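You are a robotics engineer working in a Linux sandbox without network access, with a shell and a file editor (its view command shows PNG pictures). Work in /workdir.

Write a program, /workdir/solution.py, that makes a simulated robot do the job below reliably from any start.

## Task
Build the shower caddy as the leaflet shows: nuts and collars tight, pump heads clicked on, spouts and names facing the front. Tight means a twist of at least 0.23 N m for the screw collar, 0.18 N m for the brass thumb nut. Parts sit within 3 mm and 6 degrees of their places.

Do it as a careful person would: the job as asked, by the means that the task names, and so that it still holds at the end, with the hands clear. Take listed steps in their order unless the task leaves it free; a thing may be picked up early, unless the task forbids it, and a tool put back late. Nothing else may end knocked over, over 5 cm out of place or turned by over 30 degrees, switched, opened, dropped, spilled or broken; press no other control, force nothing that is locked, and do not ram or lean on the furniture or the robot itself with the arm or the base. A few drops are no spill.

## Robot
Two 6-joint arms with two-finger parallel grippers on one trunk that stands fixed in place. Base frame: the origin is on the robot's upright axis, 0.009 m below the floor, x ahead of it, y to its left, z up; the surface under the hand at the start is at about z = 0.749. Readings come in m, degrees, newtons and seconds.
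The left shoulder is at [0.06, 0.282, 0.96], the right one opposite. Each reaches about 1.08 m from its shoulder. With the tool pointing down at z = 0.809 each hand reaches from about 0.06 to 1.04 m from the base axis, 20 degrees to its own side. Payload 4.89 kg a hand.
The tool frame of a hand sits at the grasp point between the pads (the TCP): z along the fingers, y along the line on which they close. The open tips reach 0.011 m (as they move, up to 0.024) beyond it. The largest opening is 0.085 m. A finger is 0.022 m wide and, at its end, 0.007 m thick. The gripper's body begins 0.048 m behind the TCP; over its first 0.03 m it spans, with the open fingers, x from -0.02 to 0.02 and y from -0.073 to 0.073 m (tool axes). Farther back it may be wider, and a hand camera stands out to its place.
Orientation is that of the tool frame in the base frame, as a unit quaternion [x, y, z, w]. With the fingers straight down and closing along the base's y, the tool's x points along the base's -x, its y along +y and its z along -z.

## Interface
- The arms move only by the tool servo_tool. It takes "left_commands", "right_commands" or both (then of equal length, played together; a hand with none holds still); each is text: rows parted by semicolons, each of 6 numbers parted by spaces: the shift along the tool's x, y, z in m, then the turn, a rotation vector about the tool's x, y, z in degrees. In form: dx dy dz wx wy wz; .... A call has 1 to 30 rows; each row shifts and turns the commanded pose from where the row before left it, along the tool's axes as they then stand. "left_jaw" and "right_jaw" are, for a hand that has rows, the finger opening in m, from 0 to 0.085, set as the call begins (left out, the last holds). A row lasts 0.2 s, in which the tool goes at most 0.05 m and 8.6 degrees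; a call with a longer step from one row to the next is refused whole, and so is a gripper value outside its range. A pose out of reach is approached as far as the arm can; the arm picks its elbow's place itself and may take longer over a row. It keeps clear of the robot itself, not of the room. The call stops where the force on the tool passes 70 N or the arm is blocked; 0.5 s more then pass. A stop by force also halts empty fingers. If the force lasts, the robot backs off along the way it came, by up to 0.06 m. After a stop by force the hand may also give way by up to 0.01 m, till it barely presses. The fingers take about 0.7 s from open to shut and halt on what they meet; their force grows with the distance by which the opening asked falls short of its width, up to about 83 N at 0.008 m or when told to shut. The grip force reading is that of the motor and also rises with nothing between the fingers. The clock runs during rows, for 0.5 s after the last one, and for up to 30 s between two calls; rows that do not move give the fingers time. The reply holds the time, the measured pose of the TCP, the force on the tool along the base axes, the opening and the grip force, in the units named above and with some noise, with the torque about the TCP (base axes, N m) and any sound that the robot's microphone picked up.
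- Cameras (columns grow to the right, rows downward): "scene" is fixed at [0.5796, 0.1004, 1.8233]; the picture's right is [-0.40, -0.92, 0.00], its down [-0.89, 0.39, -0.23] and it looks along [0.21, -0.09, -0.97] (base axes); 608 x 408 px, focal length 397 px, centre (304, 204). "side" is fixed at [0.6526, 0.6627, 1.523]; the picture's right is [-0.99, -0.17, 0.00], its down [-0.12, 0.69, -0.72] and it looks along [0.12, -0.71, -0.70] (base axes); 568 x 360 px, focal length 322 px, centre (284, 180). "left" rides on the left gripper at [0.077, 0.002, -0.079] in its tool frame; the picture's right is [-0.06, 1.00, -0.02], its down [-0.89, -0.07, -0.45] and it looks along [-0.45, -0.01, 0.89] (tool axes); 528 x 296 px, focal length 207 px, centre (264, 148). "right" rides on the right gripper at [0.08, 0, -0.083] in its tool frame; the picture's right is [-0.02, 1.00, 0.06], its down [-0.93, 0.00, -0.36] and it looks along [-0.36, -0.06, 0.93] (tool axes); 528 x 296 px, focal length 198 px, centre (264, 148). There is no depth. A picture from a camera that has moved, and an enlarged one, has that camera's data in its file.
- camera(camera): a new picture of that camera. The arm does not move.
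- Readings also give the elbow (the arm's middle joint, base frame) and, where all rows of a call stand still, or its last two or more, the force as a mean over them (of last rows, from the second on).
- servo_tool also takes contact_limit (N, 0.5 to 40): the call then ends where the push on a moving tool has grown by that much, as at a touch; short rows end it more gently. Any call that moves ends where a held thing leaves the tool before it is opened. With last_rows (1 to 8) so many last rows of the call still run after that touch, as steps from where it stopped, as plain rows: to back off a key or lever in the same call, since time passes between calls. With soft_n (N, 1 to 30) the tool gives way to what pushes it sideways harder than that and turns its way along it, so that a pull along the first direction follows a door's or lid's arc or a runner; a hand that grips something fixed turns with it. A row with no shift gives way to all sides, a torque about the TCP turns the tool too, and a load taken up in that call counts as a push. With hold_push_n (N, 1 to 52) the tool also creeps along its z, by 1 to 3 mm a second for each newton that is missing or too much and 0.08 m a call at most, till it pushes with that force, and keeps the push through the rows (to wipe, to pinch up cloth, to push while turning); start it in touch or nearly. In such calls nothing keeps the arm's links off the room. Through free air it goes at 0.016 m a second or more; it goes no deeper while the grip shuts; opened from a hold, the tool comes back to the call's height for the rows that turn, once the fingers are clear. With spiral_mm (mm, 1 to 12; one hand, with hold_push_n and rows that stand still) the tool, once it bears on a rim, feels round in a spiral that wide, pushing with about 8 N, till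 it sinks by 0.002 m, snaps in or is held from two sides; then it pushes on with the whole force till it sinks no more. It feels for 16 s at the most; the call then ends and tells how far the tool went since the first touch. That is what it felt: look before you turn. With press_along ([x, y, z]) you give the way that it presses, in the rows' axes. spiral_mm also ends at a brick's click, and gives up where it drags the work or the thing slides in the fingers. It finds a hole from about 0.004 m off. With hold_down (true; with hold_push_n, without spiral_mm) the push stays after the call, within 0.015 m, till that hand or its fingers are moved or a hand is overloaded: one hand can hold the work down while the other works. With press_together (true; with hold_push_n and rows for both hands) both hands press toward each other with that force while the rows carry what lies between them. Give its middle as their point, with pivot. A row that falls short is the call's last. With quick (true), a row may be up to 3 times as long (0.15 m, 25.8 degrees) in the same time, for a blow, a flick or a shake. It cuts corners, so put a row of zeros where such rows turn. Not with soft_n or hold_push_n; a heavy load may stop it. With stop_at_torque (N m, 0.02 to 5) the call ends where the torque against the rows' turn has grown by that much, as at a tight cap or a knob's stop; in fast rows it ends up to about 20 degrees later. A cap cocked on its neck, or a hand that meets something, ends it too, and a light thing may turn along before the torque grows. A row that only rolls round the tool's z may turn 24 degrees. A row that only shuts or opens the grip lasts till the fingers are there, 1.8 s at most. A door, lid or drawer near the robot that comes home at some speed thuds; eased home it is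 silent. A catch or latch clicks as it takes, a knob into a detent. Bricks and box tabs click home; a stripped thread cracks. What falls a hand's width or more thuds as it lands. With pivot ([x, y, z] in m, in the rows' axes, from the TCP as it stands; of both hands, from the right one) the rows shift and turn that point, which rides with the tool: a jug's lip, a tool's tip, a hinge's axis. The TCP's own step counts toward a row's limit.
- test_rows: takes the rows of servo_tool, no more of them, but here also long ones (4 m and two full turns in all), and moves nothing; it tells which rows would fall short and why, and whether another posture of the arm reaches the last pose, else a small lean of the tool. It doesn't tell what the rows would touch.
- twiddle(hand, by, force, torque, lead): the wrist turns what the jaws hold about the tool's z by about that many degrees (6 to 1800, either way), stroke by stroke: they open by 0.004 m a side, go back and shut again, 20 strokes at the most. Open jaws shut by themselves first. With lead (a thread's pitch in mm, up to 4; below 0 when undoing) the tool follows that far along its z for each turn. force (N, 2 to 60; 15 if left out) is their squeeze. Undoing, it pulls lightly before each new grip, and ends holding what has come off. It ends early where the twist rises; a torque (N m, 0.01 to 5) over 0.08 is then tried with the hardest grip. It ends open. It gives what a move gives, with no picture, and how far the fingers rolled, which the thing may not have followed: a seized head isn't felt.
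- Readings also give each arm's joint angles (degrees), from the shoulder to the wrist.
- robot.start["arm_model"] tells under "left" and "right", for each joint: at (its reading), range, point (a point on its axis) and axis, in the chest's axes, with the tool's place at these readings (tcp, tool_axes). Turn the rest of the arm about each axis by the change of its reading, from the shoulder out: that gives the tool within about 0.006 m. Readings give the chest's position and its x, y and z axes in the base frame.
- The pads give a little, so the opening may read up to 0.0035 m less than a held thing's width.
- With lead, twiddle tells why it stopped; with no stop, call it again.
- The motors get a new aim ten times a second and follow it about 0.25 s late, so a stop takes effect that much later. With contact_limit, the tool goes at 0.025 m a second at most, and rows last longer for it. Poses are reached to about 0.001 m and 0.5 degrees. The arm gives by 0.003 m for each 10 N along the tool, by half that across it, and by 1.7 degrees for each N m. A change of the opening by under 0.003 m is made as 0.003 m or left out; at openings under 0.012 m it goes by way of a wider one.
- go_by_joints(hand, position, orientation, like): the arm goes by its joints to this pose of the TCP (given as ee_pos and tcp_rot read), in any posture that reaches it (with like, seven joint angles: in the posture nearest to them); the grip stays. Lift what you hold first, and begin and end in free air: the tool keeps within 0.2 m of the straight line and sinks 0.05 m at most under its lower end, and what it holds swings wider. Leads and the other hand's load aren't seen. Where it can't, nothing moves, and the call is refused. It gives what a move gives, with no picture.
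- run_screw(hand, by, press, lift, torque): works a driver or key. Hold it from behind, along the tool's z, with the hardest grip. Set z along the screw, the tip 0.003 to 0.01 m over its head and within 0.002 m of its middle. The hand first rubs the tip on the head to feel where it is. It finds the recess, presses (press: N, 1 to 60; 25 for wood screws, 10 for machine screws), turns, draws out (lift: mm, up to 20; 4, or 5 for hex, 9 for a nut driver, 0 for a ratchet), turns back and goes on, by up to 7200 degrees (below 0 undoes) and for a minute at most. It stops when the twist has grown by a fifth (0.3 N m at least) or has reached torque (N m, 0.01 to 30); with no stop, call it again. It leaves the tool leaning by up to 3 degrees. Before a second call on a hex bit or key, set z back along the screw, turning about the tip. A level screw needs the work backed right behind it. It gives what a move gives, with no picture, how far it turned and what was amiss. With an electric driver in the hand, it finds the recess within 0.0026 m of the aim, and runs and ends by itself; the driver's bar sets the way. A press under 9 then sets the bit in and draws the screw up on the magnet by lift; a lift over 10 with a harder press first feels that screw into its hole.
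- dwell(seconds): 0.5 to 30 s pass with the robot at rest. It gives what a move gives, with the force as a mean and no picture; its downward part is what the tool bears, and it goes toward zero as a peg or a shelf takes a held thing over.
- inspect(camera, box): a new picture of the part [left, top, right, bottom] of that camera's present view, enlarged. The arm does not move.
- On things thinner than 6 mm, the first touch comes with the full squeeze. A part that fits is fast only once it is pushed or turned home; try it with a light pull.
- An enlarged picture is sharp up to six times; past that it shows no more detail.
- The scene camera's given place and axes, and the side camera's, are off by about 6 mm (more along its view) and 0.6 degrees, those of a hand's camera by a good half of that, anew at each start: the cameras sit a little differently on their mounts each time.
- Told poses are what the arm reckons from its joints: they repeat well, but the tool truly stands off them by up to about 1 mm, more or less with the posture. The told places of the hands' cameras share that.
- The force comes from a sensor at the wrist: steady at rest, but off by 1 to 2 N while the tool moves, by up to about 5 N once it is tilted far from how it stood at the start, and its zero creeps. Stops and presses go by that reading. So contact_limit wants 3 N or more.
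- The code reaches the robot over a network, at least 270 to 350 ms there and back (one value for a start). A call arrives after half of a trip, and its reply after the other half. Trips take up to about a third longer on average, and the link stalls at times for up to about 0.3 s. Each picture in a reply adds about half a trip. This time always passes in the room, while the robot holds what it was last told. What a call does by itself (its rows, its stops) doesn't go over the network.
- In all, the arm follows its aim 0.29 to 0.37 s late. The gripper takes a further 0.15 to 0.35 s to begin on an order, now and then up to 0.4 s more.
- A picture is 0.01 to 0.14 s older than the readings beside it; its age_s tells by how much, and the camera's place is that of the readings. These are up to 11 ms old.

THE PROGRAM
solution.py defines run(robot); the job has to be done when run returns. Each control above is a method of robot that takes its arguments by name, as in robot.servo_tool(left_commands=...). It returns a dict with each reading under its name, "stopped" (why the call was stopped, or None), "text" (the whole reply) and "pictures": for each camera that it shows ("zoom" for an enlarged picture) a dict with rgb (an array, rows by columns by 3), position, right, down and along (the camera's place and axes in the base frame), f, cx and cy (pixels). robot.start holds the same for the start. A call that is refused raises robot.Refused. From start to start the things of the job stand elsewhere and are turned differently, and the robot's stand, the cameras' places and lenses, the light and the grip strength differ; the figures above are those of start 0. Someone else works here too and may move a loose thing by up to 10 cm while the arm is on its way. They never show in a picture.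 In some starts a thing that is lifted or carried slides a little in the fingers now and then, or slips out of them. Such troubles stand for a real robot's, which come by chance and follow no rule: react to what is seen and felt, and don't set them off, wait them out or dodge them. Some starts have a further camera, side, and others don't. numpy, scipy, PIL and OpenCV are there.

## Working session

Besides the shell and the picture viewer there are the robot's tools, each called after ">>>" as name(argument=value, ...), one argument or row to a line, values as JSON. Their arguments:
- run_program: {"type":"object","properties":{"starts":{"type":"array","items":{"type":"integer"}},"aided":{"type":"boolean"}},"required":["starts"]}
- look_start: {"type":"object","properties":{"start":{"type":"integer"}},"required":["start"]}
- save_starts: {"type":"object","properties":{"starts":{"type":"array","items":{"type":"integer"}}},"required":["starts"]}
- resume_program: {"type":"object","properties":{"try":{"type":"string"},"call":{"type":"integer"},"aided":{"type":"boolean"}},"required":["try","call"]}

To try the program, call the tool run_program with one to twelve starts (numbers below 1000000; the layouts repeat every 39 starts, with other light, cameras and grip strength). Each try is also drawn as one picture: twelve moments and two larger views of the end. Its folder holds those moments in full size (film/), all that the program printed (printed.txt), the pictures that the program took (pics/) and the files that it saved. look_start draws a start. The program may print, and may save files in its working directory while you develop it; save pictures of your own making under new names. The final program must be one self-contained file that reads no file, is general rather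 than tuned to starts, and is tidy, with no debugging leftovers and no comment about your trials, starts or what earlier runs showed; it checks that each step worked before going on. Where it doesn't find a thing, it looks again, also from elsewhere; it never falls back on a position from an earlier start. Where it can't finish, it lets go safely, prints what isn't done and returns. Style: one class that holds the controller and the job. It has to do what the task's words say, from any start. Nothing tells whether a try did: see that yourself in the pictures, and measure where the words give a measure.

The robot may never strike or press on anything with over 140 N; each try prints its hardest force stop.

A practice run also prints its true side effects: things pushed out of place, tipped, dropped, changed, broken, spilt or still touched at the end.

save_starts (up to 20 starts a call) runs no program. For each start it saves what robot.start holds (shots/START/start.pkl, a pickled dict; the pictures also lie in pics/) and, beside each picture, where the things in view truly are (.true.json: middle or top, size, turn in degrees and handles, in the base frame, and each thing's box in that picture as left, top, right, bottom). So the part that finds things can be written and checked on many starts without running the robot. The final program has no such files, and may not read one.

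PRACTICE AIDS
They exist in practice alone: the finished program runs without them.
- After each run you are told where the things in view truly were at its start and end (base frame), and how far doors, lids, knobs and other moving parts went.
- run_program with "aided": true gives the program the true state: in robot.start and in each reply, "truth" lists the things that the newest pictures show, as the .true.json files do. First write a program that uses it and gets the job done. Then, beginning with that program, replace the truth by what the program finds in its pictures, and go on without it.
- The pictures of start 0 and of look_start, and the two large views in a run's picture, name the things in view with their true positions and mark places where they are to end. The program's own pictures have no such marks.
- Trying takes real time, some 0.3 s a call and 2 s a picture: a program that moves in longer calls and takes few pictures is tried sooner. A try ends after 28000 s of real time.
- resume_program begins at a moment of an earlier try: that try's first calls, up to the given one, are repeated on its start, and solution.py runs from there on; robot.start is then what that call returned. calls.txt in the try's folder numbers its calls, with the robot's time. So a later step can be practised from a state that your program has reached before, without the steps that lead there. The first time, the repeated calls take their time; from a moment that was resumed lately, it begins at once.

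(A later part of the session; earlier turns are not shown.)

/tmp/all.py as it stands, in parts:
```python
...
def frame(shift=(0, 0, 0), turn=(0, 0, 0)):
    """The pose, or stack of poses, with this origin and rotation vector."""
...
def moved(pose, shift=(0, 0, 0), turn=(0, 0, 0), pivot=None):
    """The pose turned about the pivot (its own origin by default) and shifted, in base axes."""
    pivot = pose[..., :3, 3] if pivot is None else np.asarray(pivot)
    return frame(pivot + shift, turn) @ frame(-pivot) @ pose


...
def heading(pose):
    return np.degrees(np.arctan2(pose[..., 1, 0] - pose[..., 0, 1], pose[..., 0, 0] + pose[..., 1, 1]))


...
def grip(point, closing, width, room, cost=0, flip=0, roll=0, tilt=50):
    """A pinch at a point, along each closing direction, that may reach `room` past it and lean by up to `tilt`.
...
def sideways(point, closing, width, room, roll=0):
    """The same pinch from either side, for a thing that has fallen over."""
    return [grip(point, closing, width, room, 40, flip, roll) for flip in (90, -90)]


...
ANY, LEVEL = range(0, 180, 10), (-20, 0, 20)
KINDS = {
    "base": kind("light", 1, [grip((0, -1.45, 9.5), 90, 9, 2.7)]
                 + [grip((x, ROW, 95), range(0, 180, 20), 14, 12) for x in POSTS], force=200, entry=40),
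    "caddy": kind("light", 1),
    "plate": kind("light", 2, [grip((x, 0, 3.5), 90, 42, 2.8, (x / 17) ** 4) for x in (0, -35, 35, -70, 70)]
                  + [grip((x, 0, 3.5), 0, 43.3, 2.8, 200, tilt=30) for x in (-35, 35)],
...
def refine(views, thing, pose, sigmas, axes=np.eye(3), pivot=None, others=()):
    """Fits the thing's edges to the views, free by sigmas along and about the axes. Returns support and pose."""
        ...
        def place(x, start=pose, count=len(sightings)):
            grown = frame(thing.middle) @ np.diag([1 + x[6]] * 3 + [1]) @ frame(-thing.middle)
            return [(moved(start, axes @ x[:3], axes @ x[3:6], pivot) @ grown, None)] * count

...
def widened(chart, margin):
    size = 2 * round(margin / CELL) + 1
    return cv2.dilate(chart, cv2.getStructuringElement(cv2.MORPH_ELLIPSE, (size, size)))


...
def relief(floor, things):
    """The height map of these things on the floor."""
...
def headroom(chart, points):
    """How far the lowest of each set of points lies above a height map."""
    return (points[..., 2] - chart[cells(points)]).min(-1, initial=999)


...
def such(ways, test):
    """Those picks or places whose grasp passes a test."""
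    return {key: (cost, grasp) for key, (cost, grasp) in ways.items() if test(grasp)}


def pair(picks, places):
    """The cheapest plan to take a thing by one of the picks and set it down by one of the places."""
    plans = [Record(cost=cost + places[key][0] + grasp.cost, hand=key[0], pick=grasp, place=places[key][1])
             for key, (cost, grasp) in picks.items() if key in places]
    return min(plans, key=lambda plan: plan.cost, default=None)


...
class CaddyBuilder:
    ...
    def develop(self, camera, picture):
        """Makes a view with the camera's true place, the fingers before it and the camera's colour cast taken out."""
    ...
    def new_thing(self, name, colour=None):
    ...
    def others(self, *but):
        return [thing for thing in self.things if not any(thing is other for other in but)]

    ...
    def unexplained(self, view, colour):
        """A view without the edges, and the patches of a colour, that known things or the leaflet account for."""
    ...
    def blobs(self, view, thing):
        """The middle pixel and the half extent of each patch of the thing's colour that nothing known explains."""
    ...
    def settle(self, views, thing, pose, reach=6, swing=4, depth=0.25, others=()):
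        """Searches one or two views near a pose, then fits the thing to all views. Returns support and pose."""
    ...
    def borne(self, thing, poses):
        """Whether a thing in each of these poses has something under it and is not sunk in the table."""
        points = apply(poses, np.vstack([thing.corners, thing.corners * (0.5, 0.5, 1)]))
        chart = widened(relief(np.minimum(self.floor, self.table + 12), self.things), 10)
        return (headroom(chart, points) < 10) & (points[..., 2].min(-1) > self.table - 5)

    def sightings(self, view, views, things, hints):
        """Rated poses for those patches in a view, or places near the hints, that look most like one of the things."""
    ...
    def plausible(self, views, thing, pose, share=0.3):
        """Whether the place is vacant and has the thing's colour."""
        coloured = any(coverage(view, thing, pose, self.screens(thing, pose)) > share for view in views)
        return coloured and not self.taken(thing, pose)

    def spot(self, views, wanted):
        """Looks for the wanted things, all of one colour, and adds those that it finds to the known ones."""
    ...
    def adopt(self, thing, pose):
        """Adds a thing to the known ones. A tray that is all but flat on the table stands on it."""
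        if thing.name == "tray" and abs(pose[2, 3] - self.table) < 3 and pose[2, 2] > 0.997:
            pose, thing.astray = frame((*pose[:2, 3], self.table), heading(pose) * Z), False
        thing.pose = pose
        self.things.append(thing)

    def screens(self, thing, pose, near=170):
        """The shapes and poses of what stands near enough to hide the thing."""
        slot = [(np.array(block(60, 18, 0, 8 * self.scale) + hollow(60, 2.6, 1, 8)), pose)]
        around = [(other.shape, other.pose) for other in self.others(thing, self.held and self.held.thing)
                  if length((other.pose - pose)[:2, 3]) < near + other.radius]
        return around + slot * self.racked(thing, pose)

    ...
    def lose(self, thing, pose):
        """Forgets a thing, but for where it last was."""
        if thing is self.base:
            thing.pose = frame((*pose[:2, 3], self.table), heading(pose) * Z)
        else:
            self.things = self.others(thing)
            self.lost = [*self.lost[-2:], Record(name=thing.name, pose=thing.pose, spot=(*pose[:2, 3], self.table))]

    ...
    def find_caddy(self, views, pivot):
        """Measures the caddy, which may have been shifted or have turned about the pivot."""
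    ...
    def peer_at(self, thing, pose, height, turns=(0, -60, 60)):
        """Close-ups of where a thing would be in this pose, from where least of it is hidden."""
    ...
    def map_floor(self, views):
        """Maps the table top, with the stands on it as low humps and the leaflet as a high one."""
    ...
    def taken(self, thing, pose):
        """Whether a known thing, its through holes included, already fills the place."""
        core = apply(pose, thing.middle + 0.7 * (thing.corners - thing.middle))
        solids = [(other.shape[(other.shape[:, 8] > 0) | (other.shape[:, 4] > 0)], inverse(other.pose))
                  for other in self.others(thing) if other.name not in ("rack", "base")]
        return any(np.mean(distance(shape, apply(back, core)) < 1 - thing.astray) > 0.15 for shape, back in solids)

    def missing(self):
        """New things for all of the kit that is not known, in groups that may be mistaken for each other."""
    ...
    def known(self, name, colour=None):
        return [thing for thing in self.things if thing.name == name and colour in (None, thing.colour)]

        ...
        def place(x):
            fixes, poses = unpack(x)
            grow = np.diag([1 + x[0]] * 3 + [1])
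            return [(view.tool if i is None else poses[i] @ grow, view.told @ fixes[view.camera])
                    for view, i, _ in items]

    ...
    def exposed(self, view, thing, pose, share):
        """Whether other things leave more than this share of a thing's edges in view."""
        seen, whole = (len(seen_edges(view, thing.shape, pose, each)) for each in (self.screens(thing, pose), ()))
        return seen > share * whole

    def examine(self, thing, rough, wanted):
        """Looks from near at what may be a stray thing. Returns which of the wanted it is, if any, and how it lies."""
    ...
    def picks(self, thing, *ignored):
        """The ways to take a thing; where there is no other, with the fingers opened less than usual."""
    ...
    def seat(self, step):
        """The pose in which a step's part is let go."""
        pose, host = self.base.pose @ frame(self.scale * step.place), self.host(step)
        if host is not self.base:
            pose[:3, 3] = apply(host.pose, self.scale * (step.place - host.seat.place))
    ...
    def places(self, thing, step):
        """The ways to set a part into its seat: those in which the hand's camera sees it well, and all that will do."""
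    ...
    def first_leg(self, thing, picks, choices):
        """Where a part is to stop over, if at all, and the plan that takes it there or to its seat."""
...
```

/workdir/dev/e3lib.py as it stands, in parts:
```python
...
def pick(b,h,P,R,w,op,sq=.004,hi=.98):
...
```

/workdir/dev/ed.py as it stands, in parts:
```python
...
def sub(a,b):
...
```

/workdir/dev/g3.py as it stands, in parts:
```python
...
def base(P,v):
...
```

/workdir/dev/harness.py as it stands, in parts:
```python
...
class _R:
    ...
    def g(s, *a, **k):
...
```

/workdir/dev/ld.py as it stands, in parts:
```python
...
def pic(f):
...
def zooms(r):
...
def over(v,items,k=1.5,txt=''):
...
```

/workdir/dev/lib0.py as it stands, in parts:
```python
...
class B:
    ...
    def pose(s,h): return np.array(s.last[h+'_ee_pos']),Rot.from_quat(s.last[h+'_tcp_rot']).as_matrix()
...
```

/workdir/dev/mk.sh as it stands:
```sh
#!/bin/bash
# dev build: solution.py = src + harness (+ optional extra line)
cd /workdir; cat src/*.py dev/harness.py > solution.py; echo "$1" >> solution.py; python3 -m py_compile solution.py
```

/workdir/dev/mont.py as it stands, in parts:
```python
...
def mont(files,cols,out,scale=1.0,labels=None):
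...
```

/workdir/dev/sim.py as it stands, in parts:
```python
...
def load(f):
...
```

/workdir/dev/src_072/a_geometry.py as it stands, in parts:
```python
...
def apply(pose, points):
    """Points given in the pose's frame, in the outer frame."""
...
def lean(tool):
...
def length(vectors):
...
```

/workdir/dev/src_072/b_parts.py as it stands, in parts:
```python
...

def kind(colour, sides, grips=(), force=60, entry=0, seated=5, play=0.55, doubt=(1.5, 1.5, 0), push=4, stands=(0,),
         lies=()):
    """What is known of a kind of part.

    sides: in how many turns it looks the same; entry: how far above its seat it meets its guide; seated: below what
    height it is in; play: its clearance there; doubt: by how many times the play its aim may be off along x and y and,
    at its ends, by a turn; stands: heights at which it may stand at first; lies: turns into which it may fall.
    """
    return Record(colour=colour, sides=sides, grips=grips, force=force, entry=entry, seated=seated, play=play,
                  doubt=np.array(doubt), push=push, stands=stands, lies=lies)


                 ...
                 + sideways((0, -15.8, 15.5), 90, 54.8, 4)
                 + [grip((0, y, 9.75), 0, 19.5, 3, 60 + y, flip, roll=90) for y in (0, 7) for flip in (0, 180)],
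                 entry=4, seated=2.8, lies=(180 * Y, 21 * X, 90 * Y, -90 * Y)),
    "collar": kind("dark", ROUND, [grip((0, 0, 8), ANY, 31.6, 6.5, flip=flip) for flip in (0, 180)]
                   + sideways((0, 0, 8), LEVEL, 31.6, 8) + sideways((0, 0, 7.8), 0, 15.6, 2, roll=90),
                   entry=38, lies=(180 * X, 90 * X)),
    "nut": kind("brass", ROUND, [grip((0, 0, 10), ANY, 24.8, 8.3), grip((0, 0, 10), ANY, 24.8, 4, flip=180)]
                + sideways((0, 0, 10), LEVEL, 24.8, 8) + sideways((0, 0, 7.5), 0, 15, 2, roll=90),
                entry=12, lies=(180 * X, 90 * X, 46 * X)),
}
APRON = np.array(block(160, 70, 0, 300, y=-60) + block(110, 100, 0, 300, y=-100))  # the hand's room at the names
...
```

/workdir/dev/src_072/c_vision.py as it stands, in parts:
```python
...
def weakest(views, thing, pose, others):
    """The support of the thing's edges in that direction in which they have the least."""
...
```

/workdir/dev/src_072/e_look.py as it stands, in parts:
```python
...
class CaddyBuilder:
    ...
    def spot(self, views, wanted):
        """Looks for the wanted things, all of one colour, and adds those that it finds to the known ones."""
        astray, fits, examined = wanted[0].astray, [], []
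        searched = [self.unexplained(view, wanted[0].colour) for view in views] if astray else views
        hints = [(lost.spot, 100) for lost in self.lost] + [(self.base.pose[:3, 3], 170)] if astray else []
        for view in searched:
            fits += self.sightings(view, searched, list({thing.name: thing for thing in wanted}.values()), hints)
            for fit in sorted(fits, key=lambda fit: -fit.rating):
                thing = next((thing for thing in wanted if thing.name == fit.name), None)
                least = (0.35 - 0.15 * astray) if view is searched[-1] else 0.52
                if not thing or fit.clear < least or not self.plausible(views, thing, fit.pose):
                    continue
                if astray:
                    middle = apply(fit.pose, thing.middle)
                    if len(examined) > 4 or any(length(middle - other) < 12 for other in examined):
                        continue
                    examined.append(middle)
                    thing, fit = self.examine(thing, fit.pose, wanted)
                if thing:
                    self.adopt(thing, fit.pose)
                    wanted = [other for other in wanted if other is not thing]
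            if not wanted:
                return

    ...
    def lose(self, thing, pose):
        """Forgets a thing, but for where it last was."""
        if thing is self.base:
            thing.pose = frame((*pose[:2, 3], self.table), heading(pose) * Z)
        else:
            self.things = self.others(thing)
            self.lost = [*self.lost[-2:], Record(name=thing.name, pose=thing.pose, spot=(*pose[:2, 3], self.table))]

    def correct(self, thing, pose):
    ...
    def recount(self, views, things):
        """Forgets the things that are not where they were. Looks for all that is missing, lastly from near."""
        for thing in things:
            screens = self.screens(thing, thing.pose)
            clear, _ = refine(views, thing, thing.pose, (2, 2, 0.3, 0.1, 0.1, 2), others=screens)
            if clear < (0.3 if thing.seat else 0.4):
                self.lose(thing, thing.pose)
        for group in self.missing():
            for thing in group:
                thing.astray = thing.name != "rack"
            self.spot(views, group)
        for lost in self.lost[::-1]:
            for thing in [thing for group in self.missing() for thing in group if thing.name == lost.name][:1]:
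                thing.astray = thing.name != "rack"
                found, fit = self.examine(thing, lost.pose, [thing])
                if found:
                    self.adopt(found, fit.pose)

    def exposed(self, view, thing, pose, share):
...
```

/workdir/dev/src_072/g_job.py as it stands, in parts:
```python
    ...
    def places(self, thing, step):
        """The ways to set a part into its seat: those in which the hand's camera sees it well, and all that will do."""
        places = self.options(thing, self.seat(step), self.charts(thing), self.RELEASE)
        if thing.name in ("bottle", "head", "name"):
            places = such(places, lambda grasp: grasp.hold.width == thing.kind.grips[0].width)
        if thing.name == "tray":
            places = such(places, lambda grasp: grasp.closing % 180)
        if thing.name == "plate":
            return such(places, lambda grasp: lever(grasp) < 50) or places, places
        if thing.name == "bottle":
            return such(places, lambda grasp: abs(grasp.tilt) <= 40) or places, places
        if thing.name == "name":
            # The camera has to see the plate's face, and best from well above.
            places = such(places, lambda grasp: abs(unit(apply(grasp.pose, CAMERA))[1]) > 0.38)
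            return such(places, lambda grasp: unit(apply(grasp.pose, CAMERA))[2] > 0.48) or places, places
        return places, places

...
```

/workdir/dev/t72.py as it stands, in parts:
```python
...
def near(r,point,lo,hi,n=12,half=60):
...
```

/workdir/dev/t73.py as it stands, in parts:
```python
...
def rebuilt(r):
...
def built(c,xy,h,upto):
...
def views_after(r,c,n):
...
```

View /workdir/view/a.png

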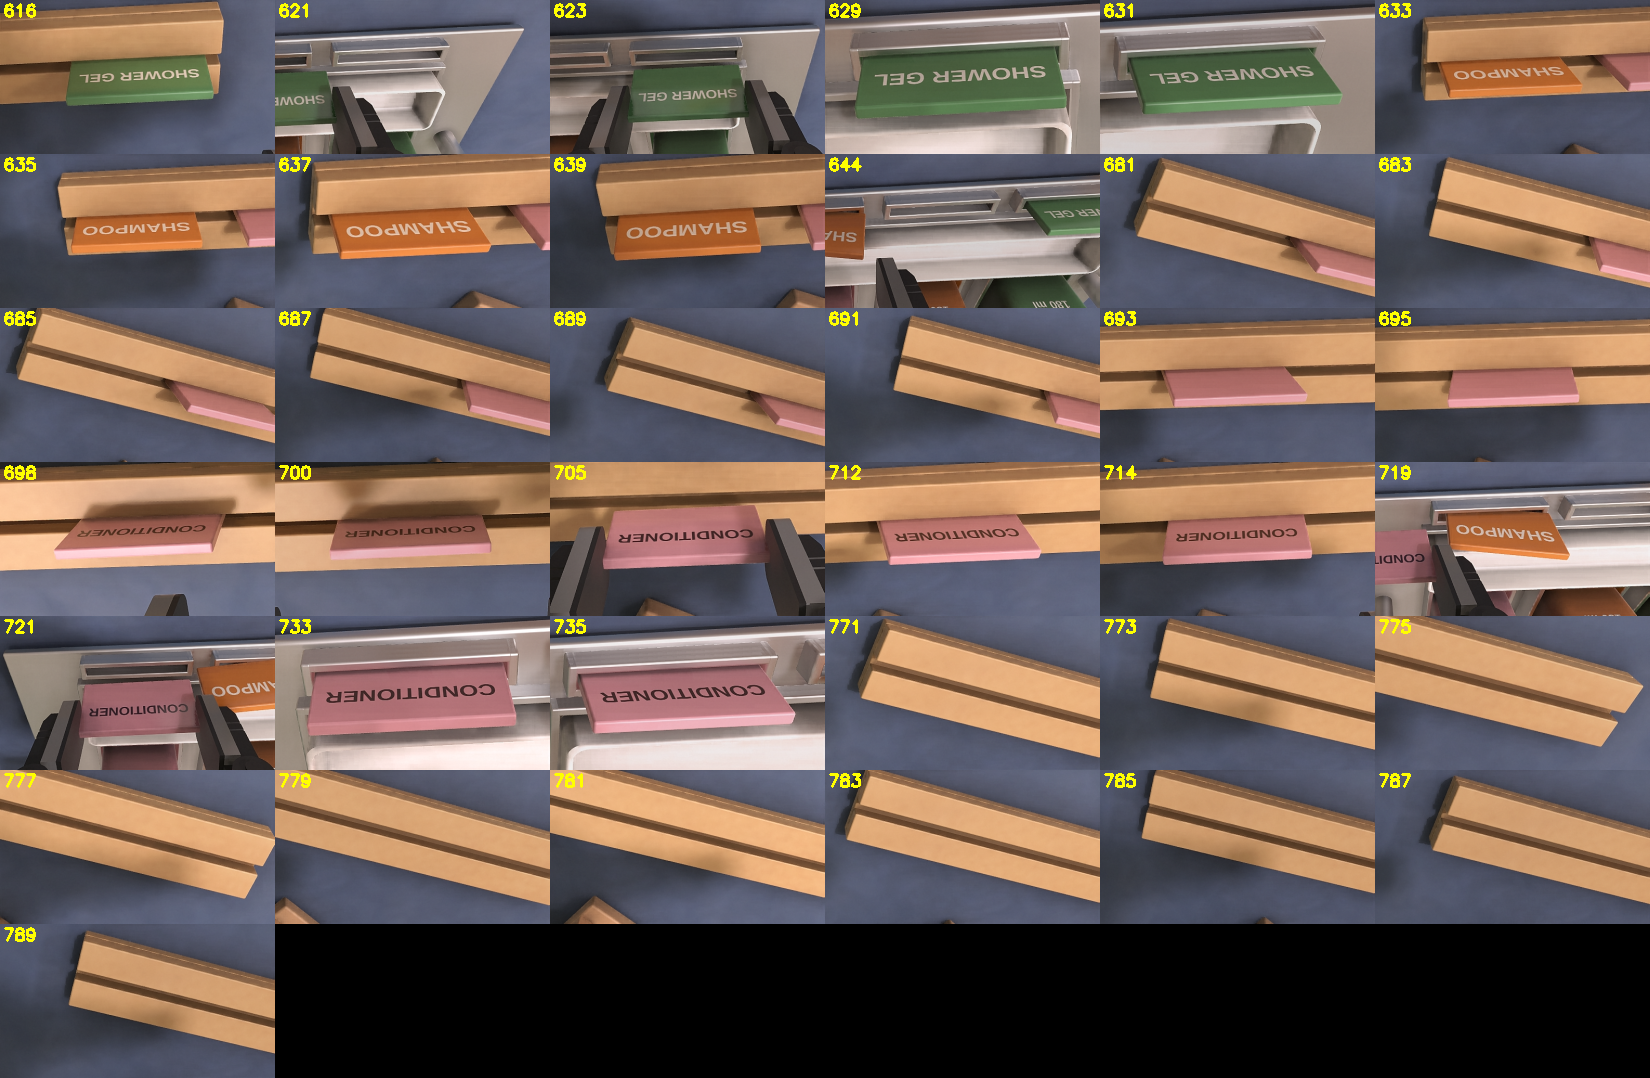

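```bash
cd /workdir/dev; cat > t75.py <<'E'
from t73 import *
r='072_274'; c=rebuilt(r); built(c,(853,-26),-79,[*range(17),18]); o=c.known('name','orange')[0]
hand=moved(c.seat(c.steps[17]),(0,-10,18))
c.lose(o,hand); views=views_after(r,c,738); c.find_caddy(views,c.base.pose[:3,3])
t=c.new_thing('name','orange'); t.astray=True
true=frame((794,-38,c.table+14),-68*Z)
searched=[c.unexplained(v,'orange') for v in views]
cl,true=refine(views,t,true,(3,3,3,6,6,4),others=c.screens(t,true)); print('true',cl,true[:3,3],heading(true),refine(searched,t,true,(3,3,3,6,6,4),others=c.screens(t,true))[0])
print('borne',c.borne(t,true),'taken',c.taken(t,true),'plaus',c.plausible(views,t,true),[c.exposed(v,t,true,.25) for v in views])
t.pose=true; c.things.append(t); p=c.picks(t); print('picks',len(p),t.slack); print(pair(p,c.places(t,c.steps[17])[0])); c.things.pop()
hints=[(l.spot,100) for l in c.lost]+[(c.base.pose[:3,3],170)]
for v in searched:
    print(v.camera,[(round(f.rating,2),round(f.clear,2),f.pose[:3,3].round().tolist(),c.plausible(views,t,f.pose)) for f in c.sightings(v,searched,[t],hints) if f.clear>.3])
E
cat > t76.py <<'E'
from t73 import *
r='072_273'; c=rebuilt(r); built(c,(862,-19),-90,range(6)); o=[t for t in c.known('nut') if not t.seat][0]
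c.lose(o,o.pose); views=views_after(r,c,244); c.find_caddy(views,c.base.pose[:3,3])
z=zooms(r); near=[c.develop('right',pic(z[k])) for k in (279,277)]; c.peer_at=lambda *a: near
t=c.new_thing('nut'); t.astray=True; c.spot(views,[t]); print(t.pose,c.table); c.map_floor(views)
pickle.dump({k:v for k,v in vars(c).items() if k not in ('robot','peer_at')},open('/tmp/273b.pkl','wb'))
print(len(c.picks(t)))
E
(python3 t75.py > /tmp/o1 2>&1 &  python3 t76.py > /tmp/o2 2>&1; wait); cat /tmp/o1 /tmp/o2 | cut -c1-700
```

```text
true 0.6348185651079675 [794.93 -38.6  746.3 ] -67.31316046552082 0.16545934948215657
borne True taken False plaus True [True, True, True, True, True, True, True]
picks 53 14
namespace(cost=np.float64(19.283115410627012), hand='right', pick=namespace(pose=array([[-0.  , -1.  ,  0.  , -0.  ],
       [-0.94,  0.  ,  0.34, -1.53],
       [-0.34,  0.  , -0.94, 44.2 ],
       [ 0.  ,  0.  ,  0.  ,  1.  ]]), hold=namespace(point=array([ 0.,  0., 25.]), closing=array([0]), width=52, room=4, cost=5, flip=0, roll=0, tilts=range(-50, 51, 5)), point=array([ 0.  ,  0.  , 24.81]), width=np.float64(51.59879051719009), closing=np.int64(180), tilt=np.int64(-20), cost=np.float64(15.0), family=(np.float64(13.7), np.float64(-0.0), np.float64(42.1), np.int64(-20), np.int64(180))), place=namespace(pose=array([[-0.  , -1.  ,  0.  , -0.  ],
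       [-0.94,  0.  ,  0.34, -1.53],
       [-0.34,  0.  , -0.94, 44.2 ],
       [ 0.  ,  0.  ,  0.  ,  1.  ]]), hold=namespace(point=array([ 0.,  0., 25.]), closing=array([0]), width=52, room=4, cost=5, flip=0, roll=0, tilts=range(-50, 51, 5)), point=array([ 0.  ,  0.  , 24.81]), width=np.float64(51.59879051719009), closing=np.int64(180), tilt=np.int64(-20), cost=np.float64(15.0), family=(np.float64(13.7), np.float64(-0.0), np.float64(42.1), np.int64(-20), np.int64(180))))
scene [(np.float64(0.92), np.float64(0.65), [644.0, -396.0, 743.0], True), (np.float64(0.86), np.float64(0.61), [673.0, -304.0, 753.0], True), (np.float64(0.89), np.float64(0.64), [671.0, -314.0, 747.0], True)]
left [(np.float64(0.92), np.float64(0.65), [645.0, -384.0, 753.0], True), (np.float64(0.53), np.float64(0.36), [1054.0, 90.0, 754.0], False), (np.float64(0.52), np.float64(0.35), [1054.0, 89.0, 753.0], False)]
right []
left [(np.float64(0.78), np.float64(0.49), [728.0, 22.0, 737.0], False), (np.float64(0.8), np.float64(0.52), [729.0, 12.0, 738.0], False), (np.float64(0.77), np.float64(0.5), [728.0, 33.0, 738.0], False)]
right [(np.float64(0.67), np.float64(0.46), [639.0, -402.0, 744.0], False), (np.float64(0.67), np.float64(0.46), [639.0, -402.0, 744.0], False)]
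left []
right []
[[   1.      0.01    0.01  740.14]
 [  -0.01    1.     -0.   -161.37]
 [  -0.01    0.      1.    749.86]
 [   0.      0.      0.      1.  ]] 748.2724073422135
4
```

```bash
cd /workdir/dev; cat > p55.py <<'E'
from ed import *
sub('''        """Forgets a thing, but for where it last was."""
        if thing is self.base:
            thing.pose = frame((*pose[:2, 3], self.table), heading(pose) * Z)
        else:
            self.things = self.others(thing)
            self.lost = [*self.lost[-2:], Record(name=thing.name, pose=thing.pose, spot=(*pose[:2, 3], self.table))]
''','''        """Forgets a thing, but for where it last stood and the pose in which it was lost."""
        if thing is self.base:
            thing.pose = frame((*pose[:2, 3], self.table), heading(pose) * Z)
        else:
            self.things = self.others(thing)
            self.lost = [*self.lost[-2:], Record(name=thing.name, pose=thing.pose, last=pose)]

    def haunts(self, thing):
        """Poses in which a lost thing may be: where it fell, where it stood before, and round where it fell."""
        chart, found = relief(np.minimum(self.floor, self.table + 12), self.things), []
        for lost in (lost for lost in self.lost[::-1] if lost.name == thing.name):
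            above = moved(lost.last, np.array([(0, 0, 0), (0, 55, 0), (0, -55, 0), (-40, 0, 0), (40, 0, 0)]))
            fallen = moved(above, -np.outer(headroom(chart, apply(above, thing.corners)), Z))
            for pose in (fallen[0], lost.pose, *fallen[1:]):
                if pose[2, 3] > self.table - 5 and all(length((pose - other)[:3, 3]) > 25 for other in found):
                    found.append(pose)
        return found[:7]
''')
sub('''        hints = [(lost.spot, 100) for lost in self.lost] + [(self.base.pose[:3, 3], 170)] if astray else []
''','''        hints = [((*lost.last[:2, 3], self.table), 100) for lost in self.lost]
        hints = [*hints, (self.base.pose[:3, 3], 170)] if astray else []
''')
sub('''        for lost in self.lost[::-1]:
            for thing in [thing for group in self.missing() for thing in group if thing.name == lost.name][:1]:
                thing.astray = thing.name != "rack"
                found, fit = self.examine(thing, lost.pose, [thing])
                if found:
                    self.adopt(found, fit.pose)
''','''        for thing in sum(self.missing(), []):
            thing.astray = thing.name != "rack"
            for rough in self.haunts(thing):
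                found, fit = self.examine(thing, rough, [thing])
                if found:
                    self.adopt(found, fit.pose)
                    break
''')
sub('''def kind(colour, sides''','''def shallow(z, closing, width, flip=0):
    """A pinch with the very fingertips, to lift a small thing out from beside a stand."""
    return [grip((0, 0, z), closing, width, 1.2, 150, flip, tilt=15)]


def kind(colour, sides''')
sub('''for y in (0, 7) for flip in (0, 180)],
''','''for y in (0, 7) for flip in (0, 180)]
                 + shallow(13.5, (-11.25, 11.25), 23) + shallow(6, np.arange(11.25, 180, 45), 21, 180),
''')
sub('''sideways((0, 0, 7.8), 0, 15.6, 2, roll=90),
''','''sideways((0, 0, 7.8), 0, 15.6, 2, roll=90)
                   + shallow(13.2, ANY, 31.6) + shallow(2.4, ANY, 31.6, 180),
''')
sub('''sideways((0, 0, 7.5), 0, 15, 2, roll=90),
''','''sideways((0, 0, 7.5), 0, 15, 2, roll=90)
                + shallow(13.2, ANY, 24.8) + shallow(1.8, ANY, 14, 180),
''')
sub('''        if thing.name == "tray":
            places = such(places, lambda grasp: grasp.closing % 180)
''','''        if thing.name in ("nut", "collar"):
            places = such(places, lambda grasp: grasp.hold.room > 2)
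        if thing.name == "tray":
            places = such(places, lambda grasp: grasp.closing % 180)
''')
E
python3 p55.py; grep -n "\.spot\b" ../src/*.py harness.py | grep -v "self.spot("; grep -n -A8 "^def moved" ../src/a_geometry.py
cat > t77.py <<'E'
from t73 import *
r='072_274'; c=rebuilt(r); built(c,(853,-26),-79,[*range(17)]); o=c.known('name','orange')[0]
c.lose(o,moved(c.seat(c.steps[17]),(0,-10,18))); views=views_after(r,c,738); c.find_caddy(views,c.base.pose[:3,3])
t=c.new_thing('name','orange'); t.astray=True
H=c.haunts(t); print([h[:3,3].round() for h in H])
c.travel=lambda h,p,j: print('  peer',h,p[:3,3].round(),round(float(lean(p)))); lf=c.look_from; c.look_from=lambda *a: None
for h in H:
    try: c.peer_at(t,h,60)
    except RuntimeError as e: print(e)
z=zooms(r); c.reading['right_finger_gap']=.052; near=[c.develop('right',pic(z[k])) for k in (719,721)]; c.peer_at=lambda *a: near
for h in H[:4]:
    f,fit=c.examine(t,h,[t]); print(fit and (fit.clear,fit.weakest,fit.pose[:3,3],heading(fit.pose),fit.pose[2,2]))
E
cat > t78.py <<'E'
from t73 import *
r='072_273'; c=rebuilt(r); vars(c).update(pickle.load(open('/tmp/273b.pkl','rb'))); c.grasps={}
for t in c.things: t.kind=KINDS[t.name]
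t=[t for t in c.known('nut') if not t.seat][0]
for dz in (0,-1.5,-2):
  for w in (0,4):
    fl=c.floor; c.floor=np.where(widened(fl,w)<c.table+20,widened(fl,w),fl) if w else fl; P=t.pose; t.pose=moved(P,dz*Z)
    p=c.picks(t); print(dz,w,len(p),t.slack,{g.hold.room for _,g in p.values()})
    if p:
        stop,plan=c.first_leg(t,p,c.places(t,c.steps[6])); print('   ',stop is not None and stop[:3,3],plan.hand,plan.pick.tilt,plan.pick.hold.room,plan.place.hold.room,plan.cost)
    c.floor=fl; t.pose=P
E
(python3 t77.py > /tmp/o1 2>&1 &  python3 t78.py > /tmp/o2 2>&1; wait); cat /tmp/o1 /tmp/o2 | cut -c1-400
```

```text
36:def moved(pose, shift=(0, 0, 0), turn=(0, 0, 0), pivot=None):
37-    """The pose turned about the pivot (its own origin by default) and shifted, in base axes."""
38-    pivot = pose[..., :3, 3] if pivot is None else np.asarray(pivot)
39-    return frame(pivot + shift, turn) @ frame(-pivot) @ pose
40-
41-
42-def apply(pose, points):
43-    """Points given in the pose's frame, in the outer frame."""
44-    if np.ndim(points) == 1:
[array([796., -47., 746.]), array([ 644., -397.,  738.]), array([796.,   8., 738.]), array([ 796., -102.,  732.]), array([756., -47., 743.]), array([836., -47., 740.])]
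  peer right [ 796. -107.  846.] 10
  peer right [ 644. -457.  838.] 10
  peer right [796. -52. 838.] 10
  peer right [ 796. -162.  832.] 10
  peer right [ 756. -107.  843.] 10
  peer right [ 800. -107.  832.] 35
None
None
None
None
0 0 18 14 {8.3, 1.2}
    False left -40 8.3 8.3 37.546432574336464
0 4 14 14 {1.2}
    [672.   -12.   748.27] right 0 1.2 1.2 150.19838606536675
-1.5 0 14 14 {1.2}
    [ 660.   -132.    748.27] right 0 1.2 1.2 150.2000552784592
-1.5 4 14 14 {1.2}
    [672.   -12.   748.27] right 0 1.2 1.2 150.19838606536675
-2 0 14 14 {1.2}
    [ 660.   -132.    748.27] right 0 1.2 1.2 150.2000552784592
-2 4 14 14 {1.2}
    [672.   -12.   748.27] right 0 1.2 1.2 150.19838606536675
```

```bash
cd /workdir/dev; cat > t79.py <<'E'
from t73 import *
r='072_274'; c=rebuilt(r); built(c,(853,-26),-79,[*range(17)]); o=c.known('name','orange')[0]
c.lose(o,moved(c.seat(c.steps[17]),(0,-10,18))); views=views_after(r,c,738); c.find_caddy(views,c.base.pose[:3,3])
t=c.new_thing('name','orange'); t.astray=True
H=c.haunts(t)
z=zooms(r); c.reading['right_finger_gap']=.052; near=[c.develop('right',pic(z[k])) for k in (719,721)]
s=[c.unexplained(v,'orange') for v in near]
true=frame((794.9,-38.6,746.3),-67.3*Z); sc=c.screens(t,true)
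for V in (near,s,near[:1],s[:1]):
    cl,p=refine(V,t,true,(3,3,3,6,6,4),others=sc); print(cl,p[:3,3],heading(p),weakest(near,t,p,sc),c.plausible(near,t,p,.4))
    print('  settle',[ (x if np.ndim(x)==0 else x[:3,3]) for x in c.settle(V,t,H[0],depth=3,others=sc)])
    print('  sight',[(round(float(f.clear),2),f.pose[:3,3].round().tolist(),round(float(weakest(near,t,f.pose,sc)),2)) for f in c.sightings(V[0],V,[t],[(apply(H[0],t.middle),40)])])
    print('  blobs',list(c.blobs(V[0],t)))
cl,p=refine(near,t,true,(3,3,3,6,6,4),others=sc)
mont([over(v,[(t,p,sc)]) for v in near],2,'/workdir/view/a.png')
E
python3 t79.py; grep -n -A12 "^def heeding\|^def weakest\|^def support\|^def coverage" ../src/c_vision.py | cut -d- -f2- | head -70;  grep -n -A26 "^def sweep" ../src/c_vision.py | cut -d- -f2-
```

```text
0.23406119357433458 [794.52 -36.47 745.68] -66.10794351179274 -0.12155113243250082 True
  settle [np.float64(0.40345612836216754), array([799.66, -49.24, 744.93])]
  sight [(0.37, [821.0, -100.0, 733.0], 0.19), (0.36, [812.0, -103.0, 740.0], 0.07), (0.11, [796.0, -102.0, 758.0], -0.13)]
  blobs [(array([255.39, 137.32]), np.float64(33.47245754140159))]
0.1545766371625649 [794.94 -36.35 745.39] -67.82773083095935 -0.1292516791359959 True
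  settle [np.float64(0.37521605466883046), array([800.63, -48.24, 743.83])]
  sight [(0.25, [820.0, -100.0, 733.0], 0.2), (0.27, [822.0, -93.0, 732.0], 0.23), (0.2, [820.0, -74.0, 733.0], -0.07)]
  blobs [(array([255.39, 137.32]), np.float64(33.47245754140159))]
0.011315702540446065 [794.9 -38.6 746.3] -67.3 -0.04585792420194745 True
  settle [np.float64(0.10034626874187909), array([804.74, -45.35, 747.2 ])]
  sight [(0.8, [825.0, -96.0, 730.0], 0.12), (0.76, [820.0, -95.0, 734.0], 0.17), (0.45, [817.0, -82.0, 736.0], -0.16), (0.19, [796.0, -102.0, 758.0], -0.12)]
  blobs [(array([255.39, 137.32]), np.float64(33.47245754140159))]
0.0025747415233038696 [794.9 -38.6 746.3] -67.3 -0.04585792420194745 True
  settle [np.float64(0.08078767151771916), array([804.43, -45.36, 748.45])]
  sight [(0.27, [817.0, -82.0, 735.0], -0.17), (0.55, [825.0, -96.0, 730.0], 0.18), (0.53, [820.0, -96.0, 734.0], 0.19), (0.3, [819.0, -72.0, 731.0], -0.0)]
  blobs [(array([255.39, 137.32]), np.float64(33.47245754140159))]
56:def heeding(view, heed):
    """A view in which the edges count only by this share at each pixel."""
    heed = np.float32(0.1 + 0.9 * heed)
    return Record(**dict(vars(view), grain=view.grain * heed[..., None],
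                         heed=heed if view.heed is None else heed * view.heed))


def focused(view, thing, pose):
    """A near view of a name plate with those edges played down that do not border on its colour."""
    size = thing.radius / pixel_size(view, pose[:3, 3])
    if thing.name != "name" or size < 55 or shade(view, thing.colour).sum() < 0.04 * size ** 2:
        return view
    return heeding(view, cv2.dilate(shade(view, thing.colour), np.ones((7, 7))))
-
128:def support(view, found, poses):
    """From 0 to 1, for one pose or each of several: how well the picture shows these edges."""
    if len(found) < 12:
        return 0.0
    pixels, normals = edge_pixels(view, found, poses)
    return ((sample(view.grain, pixels) * doubled(normals)).sum(-1) * within(view, pixels)).mean(-1)


def nearest_edges(view, pixels, normals, spread):
    """How far along its normal the picture's edge lies from each pixel, and how clear that edge is."""
    offsets = np.arange(-2.5 * spread - 1, 2.5 * spread + 1.01, 0.25)
    lines = pixels[:, None] + offsets[:, None] * normals[:, None]
    beside = (normals[:, ::-1] * (-1.5, 1.5))[:, None]
-
242:def weakest(views, thing, pose, others):
    """The support of the thing's edges in that direction in which they have the least."""
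    shown, expected = np.zeros((2, 2)), np.eye(2)
    for view in views:
        pixels, normals = edge_pixels(view, seen_edges(view, thing.shape, pose, [*view.blockers, *others]), pose)
        if len(pixels):
            shown += normals.T * (sample(view.grain, pixels) * doubled(normals)).sum(1) @ normals
            expected += normals.T @ normals
    return np.linalg.eigvals(inverse(expected) @ shown).real.min()


253:def coverage(view, thing, pose, others):
    """The share of what a view shows of a thing that has its colour."""
    area = fill(np.zeros(view.size[::-1], np.uint8), silhouette(view, thing, pose), 1)
    pixels = np.argwhere(area)[::area.sum() // 600 + 1, ::-1]
    depth = min(pixel_size(view, corner) for corner in apply(pose, (thing.corners[::7] + thing.middle) / 2))
    points = depth * np.c_[pixels - view.centre, np.full(len(pixels), view.f)]
    shown = np.ones(len(pixels), bool)
    for shape, place in [*view.blockers, *others]:
        back = inverse(place) @ view.pose
        shown &= ~hidden(shape, apply(back, points), back[:3, 3])
    return shade(view, thing.colour)[tuple(pixels[shown].T[::-1])].sum() / max(shown.sum(), 0.4 * len(shown), 1)


190:def sweep(view, thing, poses, reach, normal=Z, others=()):
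    """Slides the thing, in each of the poses, over the picture. Returns the best score and pose."""
    view, size = focused(view, thing, poses[0]), pixel_size(view, apply(poses[0], thing.middle))
    cell = max(1.0, np.clip(reach / 8, thing.radius / 120, thing.radius / 20) / size)
    colour = shade(view, thing.colour).astype(np.float32) - shade(view, "table")
    evidence = cv2.resize(np.dstack([view.grain * max(1, 0.6 * cell), colour]).astype(np.float32), None,
                          fx=1 / cell, fy=1 / cell, interpolation=cv2.INTER_AREA)
    span = int(reach / size / cell) + 1
    evidence = np.pad(cv2.GaussianBlur(evidence, (0, 0), 0.7), ((span, span + 2), (span, span + 2), (0, 0)))
    best = (-1.0, poses[0])
    for pose in poses:
        found = seen_edges(view, thing.shape, pose, others, 2 * cell)
        if len(found) < 12:
            continue
        pixels, normals = edge_pixels(view, found, pose)
        cells = ((pixels + 0.5) / cell).astype(int)
        low, high = cells.min(0), cells.max(0) + 1
        lines = np.zeros((*(high - low)[::-1], 2), np.float32)
        np.add.at(lines, tuple((cells - low).T[::-1]), doubled(normals) / len(cells))
        area = fill(np.zeros(lines.shape[:2], np.float32),
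                    [(outline + 0.5) / cell - 0.5 - low for outline in silhouette(view, thing, pose)], 1)
        area *= fill(np.zeros_like(area), [(pixels + 0.5) / cell - 0.5 - low], 1)
        template = np.dstack([lines, 0.5 * area / max(area.sum(), 1)]).astype(np.float32)
        window = evidence[low[1]:high[1] + 2 * span, low[0]:high[0] + 2 * span]
        _, score, _, where = cv2.minMaxLoc(cv2.matchTemplate(window, template, cv2.TM_CCORR))
        if score > best[0]:
            anchor = apply(pose, found[:, :3].mean(0))
```

View /workdir/view/a.png

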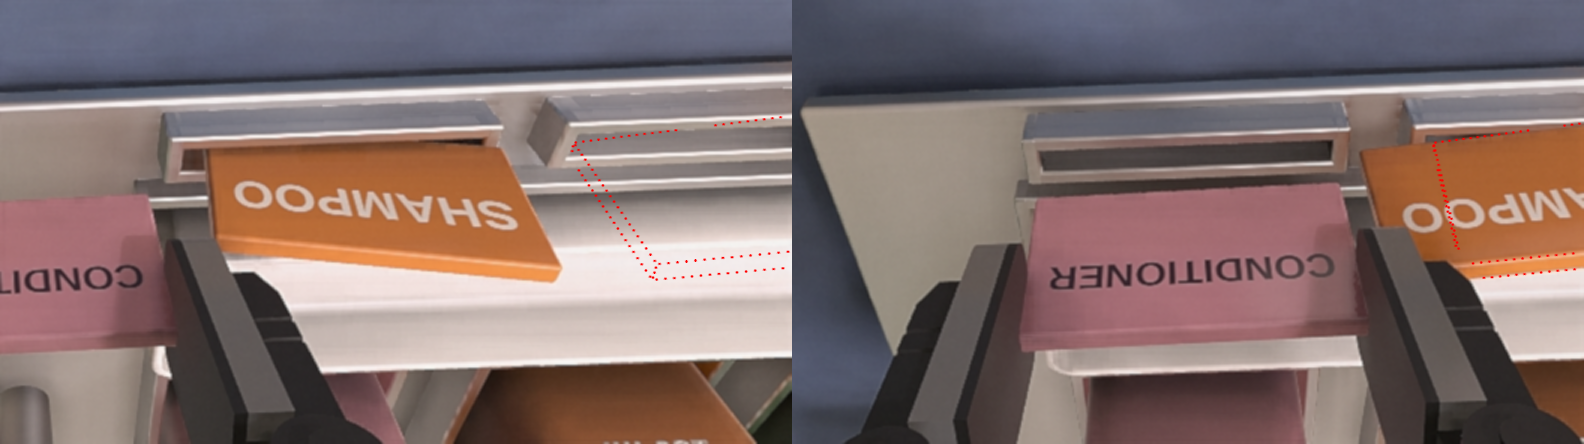

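```bash
cd /workdir/dev; cp /tmp/273b.pkl .; ./mk.sh '
_look = CaddyBuilder.look_from; _S.drops = ["green", "orange", "pink"]
def _lf(s, hand, poses, points, margin):
    if s.held and s.held.thing.name == "name" and s.held.thing.colour in _S.drops:
        col = s.held.thing.colour; _S.drops.remove(col)
        if col == "pink": s.steer(hand, moved(poses[-1], (0, 3, -6), 11 * Z))
        _say("DROP", col, _P(s.in_hand())); s.jaws(hand, s.gap(hand) + 8)
        if col == "orange": s.steer(hand, moved(s.tool(hand), 0.4 * (poses[-1] - poses[0])[:3, 3] + 15 * Z))
        s.dropped()
    return _look(s, hand, poses, points, margin)
CaddyBuilder.look_from = _lf
def run(robot):
    r = _R(robot); now = robot.start; r.start = _p.load(open("/workdir/shots/0/start.pkl", "rb")); c = _S.c = CaddyBuilder(r)
    vars(c).update(_p.load(open("/workdir/dev/273b.pkl", "rb"))); c.note(now); _S.k = 0; c.grasps = {}; c.lost = []
    for t in c.things: t.kind = KINDS[t.name]
    for h in HANDS: c.mount[h] = inverse(c.tool(h)) @ camera_pose(c.enlarge(h, (0, 0, 264, 148)))
    _dump(c, "first")
    CaddyBuilder.first_look = CaddyBuilder.bring_base = lambda s: None; picks = CaddyBuilder.picks
    for name in ("nut", "collar", "head"):
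        CaddyBuilder.picks = lambda s, t, *a: such(picks(s, t, *a), lambda g: g.hold.room < 1.25)
        c.persist(lambda: c.set_aside([t for t in c.known(name) if not t.seat][0]))
    CaddyBuilder.picks = picks
    c.steps = c.steps[:6] + c.steps[16:]; c.build(); _dump(c, "end")
'
```

```text
(no output)
```

>>> resume_program(
  try="072_start273",
  call=243,
)

```text
start 273: the program ran to its end; ended at 1111 s after 318 calls; force stops 0; side effects: none; picture: runs/073_start273/film.png
truly, at the start (base frame, m): caddy base middle [0.898, -0.05, 0.816], turned -103.0 degrees; green caddy bottle middle [0.801, 0.374, 0.813], turned 141.0 degrees; dip tube pump middle [0.847, -0.282, 0.832], turned -121.0 degrees; green name plate middle [0.738, -0.358, 0.77], turned -71.0 degrees; orange caddy bottle middle [0.825, 0.216, 0.813], turned -49.0 degrees; dip tube pump middle [0.869, -0.334, 0.832], turned 146.0 degrees; orange name plate middle [0.765, -0.439, 0.77], turned -71.0 degrees; pink caddy bottle middle [0.96, 0.333, 0.813], turned -91.0 degrees; dip tube pump middle [0.891, -0.386, 0.832], turned 96.0 degrees; pink name plate middle [0.711, -0.277, 0.77], turned 109.0 degrees; lock plate middle [0.734, -0.087, 0.764], turned -81.0 degrees; white drip tray middle [0.635, -0.028, 0.758], turned -95.0 degrees; screw collar middle [0.727, 0.182, 0.757], turned -94.0 degrees; pump head middle [0.665, 0.134, 0.759], turned -39.0 degrees; screw collar middle [0.655, -0.388, 0.757], turned -75.0 degrees; pump head middle [0.659, 0.233, 0.759], turned -88.0 degrees
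truly, at the end (base frame, m): caddy base middle [0.862, -0.019, 0.816], turned -90.0 degrees; green caddy bottle middle [0.891, 0.053, 0.82], turned 179.0 degrees; dip tube pump middle [0.847, -0.282, 0.832], turned -121.0 degrees; green name plate middle [0.802, 0.053, 0.771], turned -91.0 degrees; orange caddy bottle middle [0.891, -0.019, 0.82], turned -2.0 degrees; dip tube pump middle [0.869, -0.334, 0.832], turned 146.0 degrees; orange name plate middle [0.802, -0.018, 0.771], turned -90.0 degrees; pink caddy bottle middle [0.89, -0.091, 0.82], turned -90.0 degrees; dip tube pump middle [0.891, -0.386, 0.832], turned 96.0 degrees; pink name plate middle [0.801, -0.09, 0.771], turned -91.0 degrees; lock plate middle [0.89, -0.018, 0.861], turned 89.0 degrees; white drip tray middle [0.836, -0.019, 0.766], turned -90.0 degrees; screw collar middle [0.731, 0.179, 0.757], turned -95.0 degrees; pump head middle [0.665, 0.134, 0.759], turned -39.0 degrees; screw collar middle [0.655, -0.388, 0.757], turned -75.0 degrees; pump head middle [0.683, 0.239, 0.759], turned -90.0 degrees
Mishap: the name has slipped out of the fingers
Mishap: the name has slipped out of the fingers
Mishap: the name has slipped out of the fingers
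The caddy is built.
```

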